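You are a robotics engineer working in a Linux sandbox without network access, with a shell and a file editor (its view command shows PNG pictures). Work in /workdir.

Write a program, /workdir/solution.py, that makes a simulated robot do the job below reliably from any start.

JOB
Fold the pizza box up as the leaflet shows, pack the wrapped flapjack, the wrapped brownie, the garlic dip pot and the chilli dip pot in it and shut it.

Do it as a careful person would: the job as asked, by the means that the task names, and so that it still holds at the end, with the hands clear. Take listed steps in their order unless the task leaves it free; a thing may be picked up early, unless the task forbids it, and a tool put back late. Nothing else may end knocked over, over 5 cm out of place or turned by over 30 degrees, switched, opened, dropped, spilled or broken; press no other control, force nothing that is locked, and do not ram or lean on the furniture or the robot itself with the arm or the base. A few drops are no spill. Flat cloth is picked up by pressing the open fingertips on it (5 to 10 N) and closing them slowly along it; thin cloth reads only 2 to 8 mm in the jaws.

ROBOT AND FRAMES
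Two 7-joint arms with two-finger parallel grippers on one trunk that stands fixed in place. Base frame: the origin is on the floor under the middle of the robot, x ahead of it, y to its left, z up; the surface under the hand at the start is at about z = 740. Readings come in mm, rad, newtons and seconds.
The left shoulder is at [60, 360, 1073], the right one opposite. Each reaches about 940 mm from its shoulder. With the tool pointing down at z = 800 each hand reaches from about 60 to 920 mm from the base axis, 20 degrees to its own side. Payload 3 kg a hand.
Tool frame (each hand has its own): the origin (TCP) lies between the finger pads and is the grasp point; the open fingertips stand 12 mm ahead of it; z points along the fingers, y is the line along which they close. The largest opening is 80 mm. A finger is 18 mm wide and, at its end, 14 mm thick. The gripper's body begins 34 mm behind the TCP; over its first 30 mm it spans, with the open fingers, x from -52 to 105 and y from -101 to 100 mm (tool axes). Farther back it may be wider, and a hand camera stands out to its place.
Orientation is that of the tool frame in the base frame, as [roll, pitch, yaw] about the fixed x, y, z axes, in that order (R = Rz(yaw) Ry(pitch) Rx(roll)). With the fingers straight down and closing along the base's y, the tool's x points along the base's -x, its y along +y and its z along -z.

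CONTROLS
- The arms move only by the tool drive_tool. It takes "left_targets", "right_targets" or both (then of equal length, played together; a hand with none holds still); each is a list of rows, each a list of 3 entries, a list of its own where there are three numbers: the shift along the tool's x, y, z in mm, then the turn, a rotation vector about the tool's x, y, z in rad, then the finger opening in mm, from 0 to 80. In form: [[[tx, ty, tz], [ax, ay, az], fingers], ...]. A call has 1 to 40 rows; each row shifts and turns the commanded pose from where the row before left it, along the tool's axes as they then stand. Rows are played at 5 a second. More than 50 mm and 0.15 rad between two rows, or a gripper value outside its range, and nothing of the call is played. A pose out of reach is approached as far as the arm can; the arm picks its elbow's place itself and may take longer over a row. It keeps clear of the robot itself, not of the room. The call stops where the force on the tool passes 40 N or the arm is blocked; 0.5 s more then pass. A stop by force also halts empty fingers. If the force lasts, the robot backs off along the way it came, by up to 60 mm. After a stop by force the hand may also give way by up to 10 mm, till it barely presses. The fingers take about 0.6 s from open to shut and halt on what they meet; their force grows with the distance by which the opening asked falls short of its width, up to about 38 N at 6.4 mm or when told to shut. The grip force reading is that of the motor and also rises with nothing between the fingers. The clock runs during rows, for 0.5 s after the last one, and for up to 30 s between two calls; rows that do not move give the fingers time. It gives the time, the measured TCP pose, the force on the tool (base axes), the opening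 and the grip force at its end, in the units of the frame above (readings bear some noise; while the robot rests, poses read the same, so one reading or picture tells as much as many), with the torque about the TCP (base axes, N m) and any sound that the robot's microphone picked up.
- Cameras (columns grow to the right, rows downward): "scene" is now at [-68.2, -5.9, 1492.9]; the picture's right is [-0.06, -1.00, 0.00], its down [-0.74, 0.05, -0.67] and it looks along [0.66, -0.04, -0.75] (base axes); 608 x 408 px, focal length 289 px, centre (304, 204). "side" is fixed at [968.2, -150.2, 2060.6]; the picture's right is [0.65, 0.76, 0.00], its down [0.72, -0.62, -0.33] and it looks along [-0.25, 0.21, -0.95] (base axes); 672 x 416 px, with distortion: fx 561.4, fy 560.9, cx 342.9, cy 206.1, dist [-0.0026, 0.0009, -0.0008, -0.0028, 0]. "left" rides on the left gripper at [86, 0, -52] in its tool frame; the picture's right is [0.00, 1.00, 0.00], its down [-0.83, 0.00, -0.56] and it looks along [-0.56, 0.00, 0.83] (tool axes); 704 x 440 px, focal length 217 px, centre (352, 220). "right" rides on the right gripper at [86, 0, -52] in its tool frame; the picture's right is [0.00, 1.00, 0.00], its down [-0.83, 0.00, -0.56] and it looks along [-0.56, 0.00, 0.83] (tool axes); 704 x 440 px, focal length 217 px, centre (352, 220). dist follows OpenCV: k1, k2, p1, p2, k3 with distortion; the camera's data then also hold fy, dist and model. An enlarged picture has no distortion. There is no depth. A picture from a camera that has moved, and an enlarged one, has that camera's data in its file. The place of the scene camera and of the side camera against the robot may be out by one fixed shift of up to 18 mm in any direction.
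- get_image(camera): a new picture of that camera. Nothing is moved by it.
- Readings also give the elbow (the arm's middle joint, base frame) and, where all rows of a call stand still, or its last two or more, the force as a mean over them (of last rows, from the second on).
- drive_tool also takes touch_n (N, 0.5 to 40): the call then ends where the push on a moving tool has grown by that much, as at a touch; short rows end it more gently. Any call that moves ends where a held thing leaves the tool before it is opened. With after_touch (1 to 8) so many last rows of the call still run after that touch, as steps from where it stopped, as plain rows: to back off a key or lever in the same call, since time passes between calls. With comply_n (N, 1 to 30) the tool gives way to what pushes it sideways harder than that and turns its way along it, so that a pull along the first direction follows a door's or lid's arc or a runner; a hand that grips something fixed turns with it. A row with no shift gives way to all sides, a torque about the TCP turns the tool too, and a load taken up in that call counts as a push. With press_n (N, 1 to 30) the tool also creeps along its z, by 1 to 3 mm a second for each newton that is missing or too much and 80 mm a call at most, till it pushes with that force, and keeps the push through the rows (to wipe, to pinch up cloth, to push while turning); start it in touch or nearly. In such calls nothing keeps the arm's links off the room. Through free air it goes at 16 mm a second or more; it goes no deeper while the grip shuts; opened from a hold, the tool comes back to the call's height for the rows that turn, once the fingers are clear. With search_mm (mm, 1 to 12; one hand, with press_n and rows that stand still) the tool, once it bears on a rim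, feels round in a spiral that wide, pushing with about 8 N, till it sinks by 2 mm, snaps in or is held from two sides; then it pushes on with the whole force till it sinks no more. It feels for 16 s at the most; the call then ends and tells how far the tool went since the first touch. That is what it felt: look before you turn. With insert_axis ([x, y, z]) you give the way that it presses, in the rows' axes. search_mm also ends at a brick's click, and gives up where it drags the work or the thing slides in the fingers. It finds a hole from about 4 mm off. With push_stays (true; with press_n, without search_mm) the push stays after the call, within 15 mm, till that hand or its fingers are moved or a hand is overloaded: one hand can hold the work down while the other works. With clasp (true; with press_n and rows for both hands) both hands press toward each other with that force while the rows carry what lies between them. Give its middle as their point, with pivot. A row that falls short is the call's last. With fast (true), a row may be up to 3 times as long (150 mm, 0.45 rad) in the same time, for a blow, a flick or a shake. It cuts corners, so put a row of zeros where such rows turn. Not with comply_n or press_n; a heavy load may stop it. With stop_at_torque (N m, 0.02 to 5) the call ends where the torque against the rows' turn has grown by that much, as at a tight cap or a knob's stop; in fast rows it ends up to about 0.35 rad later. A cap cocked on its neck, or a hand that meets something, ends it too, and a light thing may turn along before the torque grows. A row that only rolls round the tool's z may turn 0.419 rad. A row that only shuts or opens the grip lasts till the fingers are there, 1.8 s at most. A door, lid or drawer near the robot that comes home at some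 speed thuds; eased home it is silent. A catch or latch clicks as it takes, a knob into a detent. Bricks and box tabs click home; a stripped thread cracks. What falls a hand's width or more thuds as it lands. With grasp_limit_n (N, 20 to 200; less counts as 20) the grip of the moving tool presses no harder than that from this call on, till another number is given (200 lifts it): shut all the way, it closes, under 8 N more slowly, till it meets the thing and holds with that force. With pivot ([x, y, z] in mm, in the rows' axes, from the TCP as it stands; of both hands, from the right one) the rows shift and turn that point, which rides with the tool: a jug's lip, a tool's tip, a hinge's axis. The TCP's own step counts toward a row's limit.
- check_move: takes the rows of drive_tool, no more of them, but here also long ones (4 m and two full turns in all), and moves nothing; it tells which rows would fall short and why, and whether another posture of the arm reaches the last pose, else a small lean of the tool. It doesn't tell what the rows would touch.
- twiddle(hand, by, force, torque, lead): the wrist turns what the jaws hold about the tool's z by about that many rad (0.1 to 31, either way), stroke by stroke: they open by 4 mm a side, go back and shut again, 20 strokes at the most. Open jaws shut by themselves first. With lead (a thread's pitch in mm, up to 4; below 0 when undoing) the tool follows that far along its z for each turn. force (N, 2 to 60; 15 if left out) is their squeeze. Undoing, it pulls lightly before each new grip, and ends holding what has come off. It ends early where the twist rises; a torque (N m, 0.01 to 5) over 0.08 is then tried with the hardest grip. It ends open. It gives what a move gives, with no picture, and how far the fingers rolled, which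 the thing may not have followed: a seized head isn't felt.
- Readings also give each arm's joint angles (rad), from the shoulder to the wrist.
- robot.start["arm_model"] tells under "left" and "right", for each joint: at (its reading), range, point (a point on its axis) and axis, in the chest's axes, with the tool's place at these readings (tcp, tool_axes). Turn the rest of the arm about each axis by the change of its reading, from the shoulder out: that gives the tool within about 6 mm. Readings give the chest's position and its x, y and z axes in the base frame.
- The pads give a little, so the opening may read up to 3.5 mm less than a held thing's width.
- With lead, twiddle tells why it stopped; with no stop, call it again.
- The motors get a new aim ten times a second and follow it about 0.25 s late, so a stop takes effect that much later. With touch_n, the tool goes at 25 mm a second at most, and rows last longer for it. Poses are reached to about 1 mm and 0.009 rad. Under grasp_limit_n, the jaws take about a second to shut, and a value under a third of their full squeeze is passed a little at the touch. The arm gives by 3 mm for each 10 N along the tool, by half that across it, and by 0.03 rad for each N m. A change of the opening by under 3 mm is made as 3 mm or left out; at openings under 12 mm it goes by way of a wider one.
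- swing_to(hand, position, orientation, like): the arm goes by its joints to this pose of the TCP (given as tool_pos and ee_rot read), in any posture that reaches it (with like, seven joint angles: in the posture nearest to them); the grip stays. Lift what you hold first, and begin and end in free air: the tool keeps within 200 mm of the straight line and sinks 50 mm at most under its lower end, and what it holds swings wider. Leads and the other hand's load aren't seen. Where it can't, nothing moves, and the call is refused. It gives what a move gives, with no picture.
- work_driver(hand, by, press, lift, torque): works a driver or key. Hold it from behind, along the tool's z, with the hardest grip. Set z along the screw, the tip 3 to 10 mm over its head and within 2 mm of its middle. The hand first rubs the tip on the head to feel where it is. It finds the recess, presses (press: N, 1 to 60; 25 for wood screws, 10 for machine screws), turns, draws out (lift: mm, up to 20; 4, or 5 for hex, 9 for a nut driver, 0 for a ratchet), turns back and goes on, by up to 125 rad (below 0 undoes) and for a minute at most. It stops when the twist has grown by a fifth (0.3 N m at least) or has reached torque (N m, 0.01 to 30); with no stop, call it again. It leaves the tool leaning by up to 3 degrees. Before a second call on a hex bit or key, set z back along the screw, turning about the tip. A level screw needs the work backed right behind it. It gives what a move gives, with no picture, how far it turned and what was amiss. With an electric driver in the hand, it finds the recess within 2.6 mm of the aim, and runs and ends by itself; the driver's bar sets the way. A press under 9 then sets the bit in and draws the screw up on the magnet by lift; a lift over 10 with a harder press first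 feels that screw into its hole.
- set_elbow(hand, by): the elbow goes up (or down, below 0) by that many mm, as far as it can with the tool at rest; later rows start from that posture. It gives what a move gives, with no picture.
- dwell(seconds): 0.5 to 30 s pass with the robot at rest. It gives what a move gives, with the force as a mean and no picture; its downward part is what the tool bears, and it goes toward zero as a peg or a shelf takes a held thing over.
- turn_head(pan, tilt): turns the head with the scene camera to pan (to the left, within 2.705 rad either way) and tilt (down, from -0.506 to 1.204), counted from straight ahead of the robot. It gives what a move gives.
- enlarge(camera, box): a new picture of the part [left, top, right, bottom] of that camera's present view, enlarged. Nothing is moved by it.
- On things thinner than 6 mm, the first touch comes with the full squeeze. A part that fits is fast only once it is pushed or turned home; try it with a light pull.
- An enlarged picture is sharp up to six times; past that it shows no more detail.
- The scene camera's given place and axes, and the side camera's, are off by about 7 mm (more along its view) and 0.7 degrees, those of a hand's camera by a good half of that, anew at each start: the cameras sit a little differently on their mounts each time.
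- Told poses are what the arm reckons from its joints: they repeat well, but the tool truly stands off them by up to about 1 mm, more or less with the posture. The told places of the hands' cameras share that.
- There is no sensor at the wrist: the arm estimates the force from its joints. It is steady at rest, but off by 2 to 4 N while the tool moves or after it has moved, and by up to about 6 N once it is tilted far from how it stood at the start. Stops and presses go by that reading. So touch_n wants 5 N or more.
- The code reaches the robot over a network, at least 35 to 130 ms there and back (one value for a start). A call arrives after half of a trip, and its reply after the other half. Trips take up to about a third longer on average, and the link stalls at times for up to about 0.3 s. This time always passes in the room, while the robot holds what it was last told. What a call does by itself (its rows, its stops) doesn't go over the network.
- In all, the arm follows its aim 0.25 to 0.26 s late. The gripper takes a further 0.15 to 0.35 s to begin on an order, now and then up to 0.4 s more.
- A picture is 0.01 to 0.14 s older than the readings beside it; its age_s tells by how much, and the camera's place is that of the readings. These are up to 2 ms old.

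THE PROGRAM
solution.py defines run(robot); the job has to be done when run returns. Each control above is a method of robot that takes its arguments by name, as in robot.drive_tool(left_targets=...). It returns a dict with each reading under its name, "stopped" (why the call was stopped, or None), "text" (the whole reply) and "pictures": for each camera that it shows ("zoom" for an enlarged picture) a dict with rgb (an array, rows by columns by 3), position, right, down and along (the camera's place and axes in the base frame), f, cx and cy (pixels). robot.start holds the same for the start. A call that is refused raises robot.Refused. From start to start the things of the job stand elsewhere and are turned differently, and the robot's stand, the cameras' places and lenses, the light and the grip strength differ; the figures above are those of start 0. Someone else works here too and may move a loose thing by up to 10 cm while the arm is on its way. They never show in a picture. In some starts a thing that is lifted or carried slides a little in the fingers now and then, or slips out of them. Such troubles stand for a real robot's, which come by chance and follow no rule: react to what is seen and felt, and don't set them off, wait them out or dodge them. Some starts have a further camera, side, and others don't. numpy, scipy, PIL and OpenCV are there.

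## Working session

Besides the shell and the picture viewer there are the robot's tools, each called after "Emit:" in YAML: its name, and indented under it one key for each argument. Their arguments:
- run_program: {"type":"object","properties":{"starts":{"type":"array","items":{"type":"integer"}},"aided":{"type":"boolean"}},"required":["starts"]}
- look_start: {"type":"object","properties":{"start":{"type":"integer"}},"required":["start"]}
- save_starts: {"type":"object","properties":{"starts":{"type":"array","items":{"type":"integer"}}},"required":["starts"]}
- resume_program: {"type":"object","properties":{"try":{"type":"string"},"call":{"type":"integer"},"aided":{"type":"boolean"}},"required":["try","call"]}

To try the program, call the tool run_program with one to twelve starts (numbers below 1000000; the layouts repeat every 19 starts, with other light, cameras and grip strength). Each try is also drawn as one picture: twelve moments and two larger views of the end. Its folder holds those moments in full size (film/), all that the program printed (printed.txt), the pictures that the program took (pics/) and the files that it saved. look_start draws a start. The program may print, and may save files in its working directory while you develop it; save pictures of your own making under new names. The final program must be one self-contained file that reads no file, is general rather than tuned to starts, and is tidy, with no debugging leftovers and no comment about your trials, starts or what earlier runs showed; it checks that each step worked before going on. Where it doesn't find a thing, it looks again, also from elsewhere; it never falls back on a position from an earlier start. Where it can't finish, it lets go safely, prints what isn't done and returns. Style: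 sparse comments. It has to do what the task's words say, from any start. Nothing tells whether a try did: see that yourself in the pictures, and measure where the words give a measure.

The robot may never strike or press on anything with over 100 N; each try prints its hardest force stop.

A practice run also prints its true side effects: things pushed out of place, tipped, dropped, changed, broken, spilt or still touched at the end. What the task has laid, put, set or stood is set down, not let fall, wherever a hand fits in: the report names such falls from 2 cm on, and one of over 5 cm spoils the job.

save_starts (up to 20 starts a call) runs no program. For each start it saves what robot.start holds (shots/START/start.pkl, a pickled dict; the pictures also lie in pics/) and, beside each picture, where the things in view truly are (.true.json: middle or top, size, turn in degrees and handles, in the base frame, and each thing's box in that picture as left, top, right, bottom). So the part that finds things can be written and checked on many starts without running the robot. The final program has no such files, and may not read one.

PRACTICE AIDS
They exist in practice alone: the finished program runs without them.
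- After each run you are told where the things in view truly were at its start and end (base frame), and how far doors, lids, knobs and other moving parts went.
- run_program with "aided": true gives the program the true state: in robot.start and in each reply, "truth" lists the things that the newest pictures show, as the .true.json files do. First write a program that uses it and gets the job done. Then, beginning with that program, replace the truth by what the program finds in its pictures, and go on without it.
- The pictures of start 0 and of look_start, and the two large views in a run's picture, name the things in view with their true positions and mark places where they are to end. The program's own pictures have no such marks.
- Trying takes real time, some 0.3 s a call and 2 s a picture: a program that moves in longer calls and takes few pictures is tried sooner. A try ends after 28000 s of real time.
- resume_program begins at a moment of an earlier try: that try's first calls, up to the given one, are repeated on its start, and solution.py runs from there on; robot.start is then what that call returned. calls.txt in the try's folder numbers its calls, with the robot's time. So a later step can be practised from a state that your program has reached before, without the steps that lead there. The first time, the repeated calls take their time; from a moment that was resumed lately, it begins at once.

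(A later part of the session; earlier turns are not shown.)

Emit:
run_program:
  starts: [112,115,117,53,26,33]
  aided: true

```text
start 112: the program ran to its end; ended at 66 s after 51 calls; force stops 0; side effects: none; picture: runs/092_start112/film.png
truly, at the start (base frame, mm): pizza box middle [631.0, 217.0, 741.0], turned 125.0 degrees; wrapped flapjack middle [607.0, -171.0, 761.0], turned -108.0 degrees; pizza box inside top [630.0, 216.0, 743.0], turned 125.0 degrees; wrapped brownie middle [680.0, -195.0, 763.0], turned -108.0 degrees; garlic dip pot middle [544.0, -105.0, 765.0], turned -108.0 degrees; chilli dip pot middle [517.0, -185.0, 765.0], turned -108.0 degrees; small flame crown middle [565.0, -360.0, 757.0], turned -90.0 degrees; green board middle [606.0, -170.0, 745.0], turned -108.0 degrees; burner cap middle [645.0, -360.0, 748.0], turned -90.0 degrees; pizza box right side middle [567.0, 308.0, 741.0], turned to 0.0 degrees (shut 90.0, open 0.0); pizza box right back ear middle [473.0, 241.0, 741.0], turned to 0.0 degrees (shut 90.0, open 0.0); pizza box back wall middle [536.0, 150.0, 741.0], turned to 0.0 degrees (shut 90.0, open 0.0); pizza box right front ear middle [664.0, 375.0, 741.0], turned to 0.0 degrees (shut 90.0, open 0.0); burner head middle [600.0, -470.0, 765.0], turned -90.0 degrees; drip dish middle [425.0, -435.0, 749.0], turned -90.0 degrees; pizza box front wall middle [726.0, 284.0, 741.0], turned to -0.0 degrees (shut 90.0, open 0.0)
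truly, at the end (base frame, mm): pizza box middle [586.0, 226.0, 742.0], turned 84.0 degrees; wrapped flapjack middle [607.0, -171.0, 761.0], turned -108.0 degrees; pizza box inside top [584.0, 226.0, 743.0], turned 84.0 degrees; wrapped brownie middle [680.0, -195.0, 763.0], turned -108.0 degrees; garlic dip pot middle [544.0, -105.0, 765.0], turned -108.0 degrees; chilli dip pot middle [517.0, -185.0, 765.0], turned -108.0 degrees; pizza box right side middle [597.0, 336.0, 744.0], turned to 6.9 degrees (shut 90.0, open 0.0); pizza box left side middle [574.0, 115.0, 742.0], turned to 1.0 degrees (shut 90.0, open 0.0); pizza box right back ear middle [482.0, 348.0, 744.0], turned to 0.1 degrees (shut 90.0, open 0.0); pizza box left back ear middle [459.0, 127.0, 742.0], turned to -0.1 degrees (shut 90.0, open 0.0); pizza box left front ear middle [691.0, 103.0, 742.0], turned to 0.4 degrees (shut 90.0, open 0.0); pizza box right front ear middle [714.0, 324.0, 744.0], turned to 0.2 degrees (shut 90.0, open 0.0); pizza box back wall middle [470.0, 238.0, 742.0], turned to -0.3 degrees (shut 90.0, open 0.0); pizza box front wall middle [701.0, 214.0, 742.0], turned to 0.3 degrees (shut 90.0, open 0.0); pizza box right lid wing middle [368.0, 351.0, 742.0], turned to 1.4 degrees (shut 90.0, open 0.0); pizza box wall top middle [724.0, 211.0, 742.0], turned to -0.1 degrees (shut 90.0, open 0.0)
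truly, parts that move: pizza box right side turns from 90 (shut) to 0 (open) degrees: 0 at the start, 0 to 21.3 on the way, 6.9 at the end; pizza box right back ear turns from 90 (shut) to 0 (open) degrees: 0 at the start, 0 to 0.1 on the way, 0.1 at the end; pizza box back wall turns from 90 (shut) to 0 (open) degrees: 0 at the start, -0.3 to 5.8 on the way, -0.3 at the end; pizza box right front ear turns from 90 (shut) to 0 (open) degrees: 0 at the start, 0 to 0.2 on the way, 0.2 at the end; pizza box front wall turns from 90 (shut) to 0 (open) degrees: -0 at the start, -0 to 1.5 on the way, 0.3 at the end; pizza box left lid wing turns from 90 (shut) to 0 (open) degrees: 0 at the start, 0 to 0.1 on the way, 0.1 at the end; pizza box lid turns from 90 (shut) to 0 (open) degrees: 0 at the start, 0 to 0.3 on the way, 0.3 at the end; pizza box lid flap turns from 90 (shut) to 0 (open) degrees: 0 at the start, 0 to 0 on the way, -0 at the end
first side eased: a pose is out of reach

start 115: the program ran to its end; ended at 109 s after 79 calls; force stops 0; side effects: none; picture: runs/092_start115/film.png
truly, at the start (base frame, mm): pizza box middle [602.0, 187.0, 741.0], turned 29.0 degrees; wrapped flapjack middle [574.0, -168.0, 761.0], turned 142.0 degrees; pizza box inside top [601.0, 189.0, 743.0], turned 29.0 degrees; wrapped brownie middle [526.0, -228.0, 763.0], turned 142.0 degrees; garlic dip pot middle [657.0, -131.0, 765.0], turned 142.0 degrees; chilli dip pot middle [591.0, -79.0, 765.0], turned 142.0 degrees; small flame crown middle [515.0, -360.0, 757.0], turned -90.0 degrees; burner cap middle [595.0, -360.0, 748.0], turned -90.0 degrees; green board middle [575.0, -167.0, 745.0], turned 142.0 degrees; burner head middle [550.0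, -470.0, 765.0], turned -90.0 degrees; drip dish middle [375.0, -435.0, 749.0], turned -90.0 degrees; pizza box left back ear middle [449.0, 233.0, 741.0], turned to 0.0 degrees (shut 90.0, open 0.0); pizza box back wall middle [545.0, 289.0, 741.0], turned to 0.0 degrees (shut 90.0, open 0.0); pizza box left lid wing middle [401.0, 338.0, 741.0], turned to 0.0 degrees (shut 90.0, open 0.0); pizza box left side middle [505.0, 133.0, 741.0], turned to 0.0 degrees (shut 90.0, open 0.0); pizza box lid middle [491.0, 385.0, 741.0], turned to 0.0 degrees (shut 90.0, open 0.0)
truly, at the end (base frame, mm): pizza box middle [552.0, 274.0, 742.0], turned 89.0 degrees; wrapped flapjack middle [574.0, -168.0, 761.0], turned 142.0 degrees; pizza box inside top [550.0, 274.0, 743.0], turned 89.0 degrees; wrapped brownie middle [526.0, -228.0, 763.0], turned 142.0 degrees; garlic dip pot middle [657.0, -131.0, 765.0], turned 142.0 degrees; chilli dip pot middle [591.0, -79.0, 765.0], turned 142.0 degrees; pizza box right side middle [554.0, 385.0, 745.0], turned to 8.8 degrees (shut 90.0, open 0.0); pizza box left side middle [549.0, 163.0, 742.0], turned to 1.1 degrees (shut 90.0, open 0.0); pizza box right back ear middle [439.0, 387.0, 745.0], turned to 0.0 degrees (shut 90.0, open 0.0); pizza box right front ear middle [672.0, 382.0, 745.0], turned to 0.8 degrees (shut 90.0, open 0.0); pizza box left back ear middle [434.0, 166.0, 742.0], turned to -0.1 degrees (shut 90.0, open 0.0); pizza box left front ear middle [667.0, 161.0, 742.0], turned to 0.3 degrees (shut 90.0, open 0.0); pizza box back wall middle [436.0, 277.0, 742.0], turned to -0.2 degrees (shut 90.0, open 0.0); pizza box front wall middle [668.0, 272.0, 742.0], turned to 0.4 degrees (shut 90.0, open 0.0); pizza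 box wall top middle [691.0, 271.0, 742.0], turned to -0.1 degrees (shut 90.0, open 0.0); pizza box inner wall middle [713.0, 271.0, 742.0], turned to -0.0 degrees (shut 90.0, open 0.0)
truly, parts that move: pizza box left back ear turns from 90 (shut) to 0 (open) degrees: 0 at the start, -0.1 to 0.1 on the way, -0.1 at the end; pizza box back wall turns from 90 (shut) to 0 (open) degrees: 0 at the start, -0.4 to 6.2 on the way, -0.2 at the end; pizza box left lid wing turns from 90 (shut) to 0 (open) degrees: 0 at the start, 0 to 0.1 on the way, 0.1 at the end; pizza box left side turns from 90 (shut) to 0 (open) degrees: 0 at the start, 0 to 2.8 on the way, 1.1 at the end; pizza box lid turns from 90 (shut) to 0 (open) degrees: 0 at the start, 0 to 0.4 on the way, 0.1 at the end; pizza box left front ear turns from 90 (shut) to 0 (open) degrees: 0 at the start, 0 to 0.3 on the way, 0.3 at the end; pizza box right back ear turns from 90 (shut) to 0 (open) degrees: 0 at the start, 0 to 0.1 on the way, 0 at the end; pizza box right lid wing turns from 90 (shut) to 0 (open) degrees: 0 at the start, 0 to 1.4 on the way, 1.4 at the end
first side eased: a pose is out of reach
first side eased: a pose is out of reach

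start 117: the program ran to its end; ended at 87 s after 62 calls; force stops 0; side effects: none; picture: runs/092_start117/film.png
truly, at the start (base frame, mm): pizza box middle [633.0, 116.0, 741.0], turned 46.0 degrees; wrapped flapjack middle [555.0, -258.0, 761.0], turned -150.0 degrees; pizza box inside top [632.0, 117.0, 743.0], turned 46.0 degrees; wrapped brownie middle [594.0, -324.0, 763.0], turned -150.0 degrees; garlic dip pot middle [551.0, -167.0, 765.0], turned -150.0 degrees; chilli dip pot middle [478.0, -209.0, 765.0], turned -150.0 degrees; pizza box left back ear middle [473.0, 117.0, 741.0], turned to 0.0 degrees (shut 90.0, open 0.0); green board middle [555.0, -257.0, 745.0], turned -150.0 degrees; pizza box left lid wing middle [397.0, 203.0, 741.0], turned to 0.0 degrees (shut 90.0, open 0.0); pizza box left side middle [556.0, 36.0, 741.0], turned to 0.0 degrees (shut 90.0, open 0.0); pizza box back wall middle [550.0, 197.0, 741.0], turned to 0.0 degrees (shut 90.0, open 0.0); pizza box lid middle [470.0, 274.0, 741.0], turned to 0.0 degrees (shut 90.0, open 0.0); small flame crown middle [565.0, -460.0, 757.0], turned -90.0 degrees; pizza box left front ear middle [641.0, -45.0, 741.0], turned to 0.0 degrees (shut 90.0, open 0.0); burner cap middle [645.0, -460.0, 748.0], turned -90.0 degrees; pizza box lid flap middle [394.0, 348.0, 741.0], turned to 0.0 degrees (shut 90.0, open 0.0)
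truly, at the end (base frame, mm): pizza box middle [581.0, 150.0, 742.0], turned 94.0 degrees; wrapped flapjack middle [555.0, -258.0, 761.0], turned -150.0 degrees; pizza box inside top [579.0, 150.0, 743.0], turned 94.0 degrees; wrapped brownie middle [594.0, -324.0, 763.0], turned -150.0 degrees; garlic dip pot middle [551.0, -167.0, 765.0], turned -150.0 degrees; chilli dip pot middle [478.0, -209.0, 765.0], turned -150.0 degrees; pizza box right side middle [574.0, 261.0, 745.0], turned to 10.1 degrees (shut 90.0, open 0.0); pizza box left side middle [588.0, 40.0, 742.0], turned to 1.0 degrees (shut 90.0, open 0.0); pizza box left back ear middle [472.0, 33.0, 742.0], turned to 0.1 degrees (shut 90.0, open 0.0); pizza box right back ear middle [458.0, 254.0, 745.0], turned to 0.1 degrees (shut 90.0, open 0.0); pizza box right front ear middle [691.0, 268.0, 745.0], turned to 0.2 degrees (shut 90.0, open 0.0); pizza box left front ear middle [705.0, 47.0, 742.0], turned to 0.1 degrees (shut 90.0, open 0.0); pizza box back wall middle [464.0, 143.0, 742.0], turned to -0.0 degrees (shut 90.0, open 0.0); pizza box front wall middle [697.0, 158.0, 742.0], turned to 1.1 degrees (shut 90.0, open 0.0); pizza box wall top middle [719.0, 159.0, 742.0], turned to -0.0 degrees (shut 90.0, open 0.0); pizza box inner wall middle [742.0, 161.0, 743.0], turned to -0.0 degrees (shut 90.0, open 0.0)
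truly, parts that move: pizza box left back ear turns from 90 (shut) to 0 (open) degrees: 0 at the start, 0 to 0.1 on the way, 0.1 at the end; pizza box left lid wing turns from 90 (shut) to 0 (open) degrees: 0 at the start, 0 to 0 on the way, 0 at the end; pizza box left side turns from 90 (shut) to 0 (open) degrees: 0 at the start, 0 to 4.4 on the way, 1 at the end; pizza box back wall turns from 90 (shut) to 0 (open) degrees: 0 at the start, 0 to 8.5 on the way, -0 at the end; pizza box lid turns from 90 (shut) to 0 (open) degrees: 0 at the start, 0 to 0 on the way, 0 at the end; pizza box left front ear turns from 90 (shut) to 0 (open) degrees: 0 at the start, 0 to 0.1 on the way, 0.1 at the end; pizza box lid flap turns from 90 (shut) to 0 (open) degrees: 0 at the start, 0 to 0 on the way, -0 at the end; pizza box right lid wing turns from 90 (shut) to 0 (open) degrees: 0 at the start, 0 to 1.4 on the way, 1.4 at the end

start 53: the program ran to its end; ended at 93 s after 64 calls; force stops 1, the hardest at 40 N; side effects: none; picture: runs/092_start53/film.png
truly, at the start (base frame, mm): pizza box middle [622.0, 104.0, 741.0], turned 6.0 degrees; wrapped flapjack middle [499.0, -250.0, 761.0], turned 132.0 degrees; pizza box inside top [622.0, 106.0, 743.0], turned 6.0 degrees; wrapped brownie middle [442.0, -302.0, 763.0], turned 132.0 degrees; garlic dip pot middle [587.0, -227.0, 765.0], turned 132.0 degrees; chilli dip pot middle [531.0, -164.0, 765.0], turned 132.0 degrees; pizza box left side middle [512.0, 91.0, 741.0], turned to 0.0 degrees (shut 90.0, open 0.0); pizza box back wall middle [609.0, 219.0, 741.0], turned to 0.0 degrees (shut 90.0, open 0.0); pizza box left back ear middle [499.0, 206.0, 741.0], turned to 0.0 degrees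 (shut 90.0, open 0.0); pizza box right side middle [733.0, 116.0, 741.0], turned to 0.0 degrees (shut 90.0, open 0.0); pizza box front wall middle [635.0, -12.0, 741.0], turned to -0.0 degrees (shut 90.0, open 0.0); small flame crown middle [515.0, -460.0, 757.0], turned -90.0 degrees; pizza box left front ear middle [525.0, -25.0, 741.0], turned to 0.0 degrees (shut 90.0, open 0.0); pizza box right back ear middle [719.0, 231.0, 741.0], turned to 0.0 degrees (shut 90.0, open 0.0); pizza box wall top middle [638.0, -34.0, 741.0], turned to 0.0 degrees (shut 90.0, open 0.0); pizza box lid middle [597.0, 330.0, 741.0], turned to 0.0 degrees (shut 90.0, open 0.0)
truly, at the end (base frame, mm): pizza box middle [567.0, 169.0, 742.0], turned 84.0 degrees; wrapped flapjack middle [499.0, -250.0, 761.0], turned 132.0 degrees; pizza box inside top [565.0, 169.0, 743.0], turned 84.0 degrees; wrapped brownie middle [442.0, -302.0, 763.0], turned 132.0 degrees; garlic dip pot middle [587.0, -227.0, 765.0], turned 132.0 degrees; chilli dip pot middle [531.0, -164.0, 765.0], turned 132.0 degrees; pizza box right side middle [579.0, 279.0, 745.0], turned to 9.8 degrees (shut 90.0, open 0.0); pizza box left side middle [555.0, 58.0, 742.0], turned to 0.9 degrees (shut 90.0, open 0.0); pizza box right back ear middle [464.0, 291.0, 745.0], turned to 0.0 degrees (shut 90.0, open 0.0); pizza box left front ear middle [671.0, 45.0, 742.0], turned to 0.0 degrees (shut 90.0, open 0.0); pizza box right front ear middle [696.0, 266.0, 745.0], turned to 0.3 degrees (shut 90.0, open 0.0); pizza box left back ear middle [440.0, 71.0, 742.0], turned to 0.1 degrees (shut 90.0, open 0.0); pizza box back wall middle [451.0, 181.0, 741.0], turned to -0.0 degrees (shut 90.0, open 0.0); pizza box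 front wall middle [682.0, 156.0, 742.0], turned to 1.2 degrees (shut 90.0, open 0.0); pizza box wall top middle [705.0, 153.0, 742.0], turned to 0.0 degrees (shut 90.0, open 0.0); pizza box inner wall middle [727.0, 151.0, 743.0], turned to 0.0 degrees (shut 90.0, open 0.0)
truly, parts that move: pizza box left side turns from 90 (shut) to 0 (open) degrees: 0 at the start, 0 to 6.1 on the way, 0.9 at the end; pizza box back wall turns from 90 (shut) to 0 (open) degrees: 0 at the start, 0 to 8.4 on the way, -0 at the end; pizza box left back ear turns from 90 (shut) to 0 (open) degrees: 0 at the start, 0 to 0.1 on the way, 0.1 at the end; pizza box right side turns from 90 (shut) to 0 (open) degrees: 0 at the start, 0 to 30 on the way, 9.8 at the end; pizza box front wall turns from 90 (shut) to 0 (open) degrees: -0 at the start, -0 to 2 on the way, 1.2 at the end; pizza box left front ear turns from 90 (shut) to 0 (open) degrees: 0 at the start, 0 to 0 on the way, 0 at the end; pizza box right back ear turns from 90 (shut) to 0 (open) degrees: 0 at the start, 0 to 0.1 on the way, 0 at the end; pizza box wall top turns from 90 (shut) to 0 (open) degrees: 0 at the start, 0 to 0 on the way, 0 at the end
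moving the box: stopped in row 28 (right hand): the force on the tool passed its limit at 40 N (the readings a

start 26: the program ran to its end; ended at 66 s after 53 calls; force stops 0; side effects: none; picture: runs/092_start26/film.png
truly, at the start (base frame, mm): pizza box middle [605.0, 202.0, 741.0], turned 90.0 degrees; wrapped flapjack middle [553.0, -177.0, 761.0], turned -30.0 degrees; pizza box inside top [603.0, 202.0, 743.0], turned 90.0 degrees; wrapped brownie middle [591.0, -111.0, 763.0], turned -30.0 degrees; garlic dip pot middle [476.0, -226.0, 765.0], turned -30.0 degrees; chilli dip pot middle [549.0, -268.0, 765.0], turned -30.0 degrees; small flame crown middle [515.0, -410.0, 757.0], turned -90.0 degrees; green board middle [552.0, -178.0, 745.0], turned -30.0 degrees; burner cap middle [595.0, -410.0, 748.0], turned -90.0 degrees; pizza box right side middle [604.0, 314.0, 741.0], turned to 0.0 degrees (shut 90.0, open 0.0); pizza box right front ear middle [722.0, 314.0, 741.0], turned to 0.0 degrees (shut 90.0, open 0.0); pizza box right back ear middle [489.0, 313.0, 741.0], turned to 0.0 degrees (shut 90.0, open 0.0); pizza box front wall middle [721.0, 203.0, 741.0], turned to -0.0 degrees (shut 90.0, open 0.0); pizza box wall top middle [744.0, 203.0, 741.0], turned to 0.0 degrees (shut 90.0, open 0.0); pizza box back wall middle [488.0, 202.0, 741.0], turned to 0.0 degrees (shut 90.0, open 0.0); pizza box inner wall middle [766.0, 203.0, 741.0], turned to 0.0 degrees (shut 90.0, open 0.0)
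truly, at the end (base frame, mm): pizza box middle [570.0, 223.0, 742.0], turned 84.0 degrees; wrapped flapjack middle [553.0, -177.0, 761.0], turned -30.0 degrees; pizza box inside top [569.0, 223.0, 743.0], turned 84.0 degrees; wrapped brownie middle [591.0, -111.0, 763.0], turned -30.0 degrees; garlic dip pot middle [476.0, -226.0, 765.0], turned -30.0 degrees; chilli dip pot middle [549.0, -268.0, 765.0], turned -30.0 degrees; pizza box right side middle [582.0, 334.0, 744.0], turned to 7.9 degrees (shut 90.0, open 0.0); pizza box left side middle [559.0, 113.0, 742.0], turned to 0.8 degrees (shut 90.0, open 0.0); pizza box right back ear middle [467.0, 345.0, 744.0], turned to 0.0 degrees (shut 90.0, open 0.0); pizza box left front ear middle [676.0, 101.0, 742.0], turned to 0.2 degrees (shut 90.0, open 0.0); pizza box right front ear middle [699.0, 321.0, 744.0], turned to 0.3 degrees (shut 90.0, open 0.0); pizza box left back ear middle [444.0, 125.0, 742.0], turned to 0.2 degrees (shut 90.0, open 0.0); pizza box back wall middle [455.0, 235.0, 742.0], turned to -0.1 degrees (shut 90.0, open 0.0); pizza box front wall middle [686.0, 211.0, 742.0], turned to 0.3 degrees (shut 90.0, open 0.0); pizza box wall top middle [709.0, 209.0, 742.0], turned to -0.1 degrees (shut 90.0, open 0.0); pizza box inner wall middle [731.0, 207.0, 742.0], turned to -0.0 degrees (shut 90.0, open 0.0)
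truly, parts that move: pizza box right side turns from 90 (shut) to 0 (open) degrees: 0 at the start, 0 to 26.6 on the way, 7.9 at the end; pizza box right front ear turns from 90 (shut) to 0 (open) degrees: 0 at the start, 0 to 0.3 on the way, 0.3 at the end; pizza box right back ear turns from 90 (shut) to 0 (open) degrees: 0 at the start, 0 to 0 on the way, 0 at the end; pizza box front wall turns from 90 (shut) to 0 (open) degrees: -0 at the start, -0 to 1.7 on the way, 0.3 at the end; pizza box wall top turns from 90 (shut) to 0 (open) degrees: 0 at the start, -0.1 to 0 on the way, -0.1 at the end; pizza box back wall turns from 90 (shut) to 0 (open) degrees: 0 at the start, -0.1 to 7.3 on the way, -0.1 at the end; pizza box inner wall turns from 90 (shut) to 0 (open) degrees: 0 at the start, 0 to 0 on the way, -0 at the end; pizza box left back ear turns from 90 (shut) to 0 (open) degrees: 0 at the start, 0 to 0.2 on the way, 0.2 at the end
first side eased: a pose is out of reach

start 33: the program ran to its end; ended at 68 s after 51 calls; force stops 0; side effects: none; picture: runs/092_start33/film.png
truly, at the start (base frame, mm): pizza box middle [621.0, 213.0, 741.0], turned 128.0 degrees; wrapped flapjack middle [616.0, -192.0, 761.0], turned 4.0 degrees; pizza box inside top [620.0, 212.0, 743.0], turned 128.0 degrees; wrapped brownie middle [611.0, -116.0, 763.0], turned 4.0 degrees; garlic dip pot middle [580.0, -276.0, 765.0], turned 4.0 degrees; chilli dip pot middle [664.0, -270.0, 765.0], turned 4.0 degrees; pizza box right back ear middle [461.0, 228.0, 741.0], turned to 0.0 degrees (shut 90.0, open 0.0); pizza box back wall middle [530.0, 141.0, 741.0], turned to 0.0 degrees (shut 90.0, open 0.0); pizza box right lid wing middle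 [377.0, 150.0, 741.0], turned to 0.0 degrees (shut 90.0, open 0.0); pizza box lid middle [443.0, 71.0, 741.0], turned to 0.0 degrees (shut 90.0, open 0.0); pizza box right side middle [552.0, 300.0, 741.0], turned to 0.0 degrees (shut 90.0, open 0.0); small flame crown middle [565.0, -410.0, 757.0], turned -90.0 degrees; green board middle [616.0, -193.0, 745.0], turned 4.0 degrees; pizza box left back ear middle [599.0, 54.0, 741.0], turned to 0.0 degrees (shut 90.0, open 0.0); pizza box left lid wing middle [504.0, -10.0, 741.0], turned to 0.0 degrees (shut 90.0, open 0.0); drip dish middle [425.0, -485.0, 749.0], turned -90.0 degrees
truly, at the end (base frame, mm): pizza box middle [584.0, 206.0, 742.0], turned 89.0 degrees; wrapped flapjack middle [616.0, -192.0, 761.0], turned 4.0 degrees; pizza box inside top [583.0, 206.0, 743.0], turned 89.0 degrees; wrapped brownie middle [611.0, -116.0, 763.0], turned 4.0 degrees; garlic dip pot middle [580.0, -276.0, 765.0], turned 4.0 degrees; chilli dip pot middle [664.0, -270.0, 765.0], turned 4.0 degrees; pizza box right side middle [586.0, 317.0, 744.0], turned to 7.9 degrees (shut 90.0, open 0.0); pizza box left side middle [583.0, 95.0, 742.0], turned to 0.9 degrees (shut 90.0, open 0.0); pizza box right back ear middle [470.0, 318.0, 744.0], turned to 0.1 degrees (shut 90.0, open 0.0); pizza box left back ear middle [467.0, 97.0, 742.0], turned to -0.2 degrees (shut 90.0, open 0.0); pizza box right front ear middle [703.0, 315.0, 744.0], turned to 0.2 degrees (shut 90.0, open 0.0); pizza box left front ear middle [700.0, 94.0, 742.0], turned to 0.5 degrees (shut 90.0, open 0.0); pizza box back wall middle [468.0, 208.0, 742.0], turned to -0.4 degrees (shut 90.0, open 0.0); pizza box front wall middle [701.0, 205.0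, 742.0], turned to 0.3 degrees (shut 90.0, open 0.0); pizza box wall top middle [723.0, 204.0, 742.0], turned to -0.0 degrees (shut 90.0, open 0.0); pizza box right lid wing middle [356.0, 311.0, 742.0], turned to 1.3 degrees (shut 90.0, open 0.0)
truly, parts that move: pizza box right back ear turns from 90 (shut) to 0 (open) degrees: 0 at the start, 0 to 0.1 on the way, 0.1 at the end; pizza box back wall turns from 90 (shut) to 0 (open) degrees: 0 at the start, -0.4 to 6.3 on the way, -0.4 at the end; pizza box right lid wing turns from 90 (shut) to 0 (open) degrees: 0 at the start, 0 to 1.3 on the way, 1.3 at the end; pizza box lid turns from 90 (shut) to 0 (open) degrees: 0 at the start, 0 to 0.3 on the way, 0.3 at the end; pizza box right side turns from 90 (shut) to 0 (open) degrees: 0 at the start, 0 to 23.2 on the way, 7.9 at the end; pizza box left back ear turns from 90 (shut) to 0 (open) degrees: 0 at the start, -0.2 to 0 on the way, -0.2 at the end; pizza box left lid wing turns from 90 (shut) to 0 (open) degrees: 0 at the start, 0 to 0 on the way, 0 at the end; pizza box lid flap turns from 90 (shut) to 0 (open) degrees: 0 at the start, -0.1 to 0 on the way, -0.1 at the end
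first side eased: a pose is out of reach
```

```bash
cd /workdir; cp keep_087.py solution.py; for s in 112 115 117 53 26 33; do echo == $s; grep -E 'bear:|ease_side:98[24]|ease_side.*STOP|survey.*Rs [0-9]' runs/092_start$s/log.txt | sed -E 's/<ease_side:[0-9]+//' | cut -c1-130; done
```

```text
== 112
[38 51] bear:229 (lF[ 4  4 14]) r[-128 -114    3]F[-13  -2   1]o80   
[39 52] bear:229 (lF[ 5  4 14]) r[-127 -115    3]F[-14  -2   1]o80   
[40 55] ease_side:982 (lF[ 7  3 15]) r[-110 -115   84]F[-15  -2   4]o80  ['right hand out of reach, approached as far as the arm c
  == survey @51 [585.4 224.9  84. ] err [-0.6 -1.1 -0. ] [0.97] Rs 8/6.9 
== 115
[50 70] bear:229 (lF[ 6  1 14]) r[-128 -115    2]F[-14  -3   1]o80   
[51 72] ease_side:982 (lF[ 8  1 14]) r[-114 -116   75]F[-17  -3   4]o80  ['right hand out of reach, approached as far as the arm c
  == survey @61 [551.  257.3  87.7] err [ 0.   0.3 -0.3] [0.99] Rs 5/5.6 
[69 97] bear:229 (lF[ 6  3 16]) r[-128 -115    1]F[-13  -3   1]o80   box=[553 261 746  88   3]
[70 100] ease_side:982 (lF[ 7  2 16]) r[-111 -115   79]F[-15  -3   5]o80  ['right hand out of reach, approached as far as the arm 
  == survey @79 [551.7 274.4  88.7] err [-0.3  0.4 -0.3] [0.98] Rs 7/8.8 
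== 117
[49 67] bear:229 (lF[ 6  2 14]) r[-129 -114    3]F[-10   0   0]o80   
[50 68] bear:229 (lF[ 8  3 15]) r[-127 -115    3]F[-14  -1   0]o80   box=[583 154 743  94   1]
[51 72] ease_side:982 (lF[11  1 14]) r[ -93 -116  117]F[-21  -1  11]o80   box=[582 168 789  94  31] Ls=4.4 Bw=8.5 Rs=30.4
[53 78] ease_side:984 (lF[ 6  1 13]) r[-143 -112   30]F[ 0 -2  1]o80   box=[583 154 753  94   7] Ls=1.0 Bw=1.3 Rs=7.1
  == survey @62 [579.4 151.2  93.7] err [-1.6  1.2 -0.3] [0.94] Rs 9/10.1 
== 53
[50 72] bear:229 (lF[ 5  1 11]) r[-127 -115    1]F[-11   0  -1]o80   box=[569 169 742  84   0]
[51 73] bear:229 (lF[ 5  0 10]) r[-125 -116    1]F[-13   1   0]o80   
[52 74] bear:229 (lF[ 6  0 10]) r[-124 -116    2]F[-14   1   0]o80   box=[570 171 742  85   0]
[53 77] ease_side:982 (lF[ 9  0 10]) r[ -90 -118  115]F[-21   0   8]o80   box=[573 185 788  85  30] Ls=6.1 Bw=8.4 Rs=29.8 Fw=1.7
[55 84] ease_side:984 (lF[ 5  1 10]) r[-142 -114   29]F[1 1 1]o79   box=[569 172 752  84   7] Ls=0.9 Bw=1.2 Rs=6.8
  == survey @64 [567.5 168.2  83.3] err [ 0.5 -0.8 -0.7] [0.96] Rs 10/9.8 
== 26
[39 50] bear:229 (lF[ 4  3 17]) r[-128 -115    2]F[-12   1   0]o80   
[40 51] bear:229 (lF[ 6  3 17]) r[-127 -116    2]F[-14   1   0]o80   box=[577 223 742  86   1]
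[41 54] ease_side:982 (lF[ 8  2 16]) r[-102 -117  102]F[-19   1   6]o80  ['right hand out of reach, approached as far as the arm c
  == survey @53 [569.2 223.   84. ] err [-0.8  0.  -0. ] [0.98] Rs 7/7.9 
== 33
[38 52] bear:229 (lF[ 6  3 16]) r[-128 -114    2]F[-10  -2   0]o80   
[39 54] bear:229 (lF[ 8  2 16]) r[-126 -114    2]F[-13  -2   0]o80   box=[590 204 742  91   1]
[40 56] ease_side:982 (lF[12  3 16]) r[-105 -114   91]F[-15  -3   4]o80  ['right hand out of reach, approached as far as the arm c
  == survey @51 [582.8 205.8  89.3] err [-1.2 -0.2  0.3] [0.97] Rs 8/7.9 
```

```bash
cd /workdir && ls && wc -l src/*.py solution.py && diff <(./build >/dev/null 2>&1; cat solution.py) keep_087.py; cp keep_087.py solution.py
```

```text
F2
L
L2
R
S
build
dev.py
e1.py
e10.py
e11.py
e12.py
e13.py
e2.py
e3.py
e4.py
e5.py
e6.py
e7.py
e8.py
e9.py
ed.py
fake.py
fake2.py
feas.py
geom.py
gl.py
head.py
jc.py
keep_051.py
keep_074.py
keep_083.py
keep_086.py
keep_087.py
kin.py
lay.py
lay2.py
lay3.py
lib0.py
lib1.py
mk.sh
mont.py
ops1.py
ops2.py
ops3.py
ops4.py
ops5.py
ov.py
over.py
pics
probe.py
rect.py
rect2.py
rectify.py
runs
shots
solution.py
src
st2.py
start0
stat.py
summ.py
t1.py
t10.py
t2.py
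t3.py
t4.py
t5.py
t6.py
t7.py
t8.py
t9.py
thumb.py
tm.py
topmap.py
v
vv.py
x1.py
x2.py
x3.py
x4.py
x5.py
x6.py
x7.py
zz.py
   234 src/a_base.py
    71 src/b_model.py
   263 src/c_sight.py
   135 src/d_plan.py
   234 src/e_bench.py
   497 src/f_job.py
  1433 solution.py
  2867 total
973,974c973
<             feed, lean = (angle / 10, -angle / 3) if far <= 5 else (0, angle / 4)
<             return at_edge(inward, -side, angle, 183 + 39.3 * cos(far) - depth - feed, lean, rise)
---
>             return at_edge(inward, -side, angle, 183 + 39.3 * cos(far) - depth, angle / 4, rise)
```

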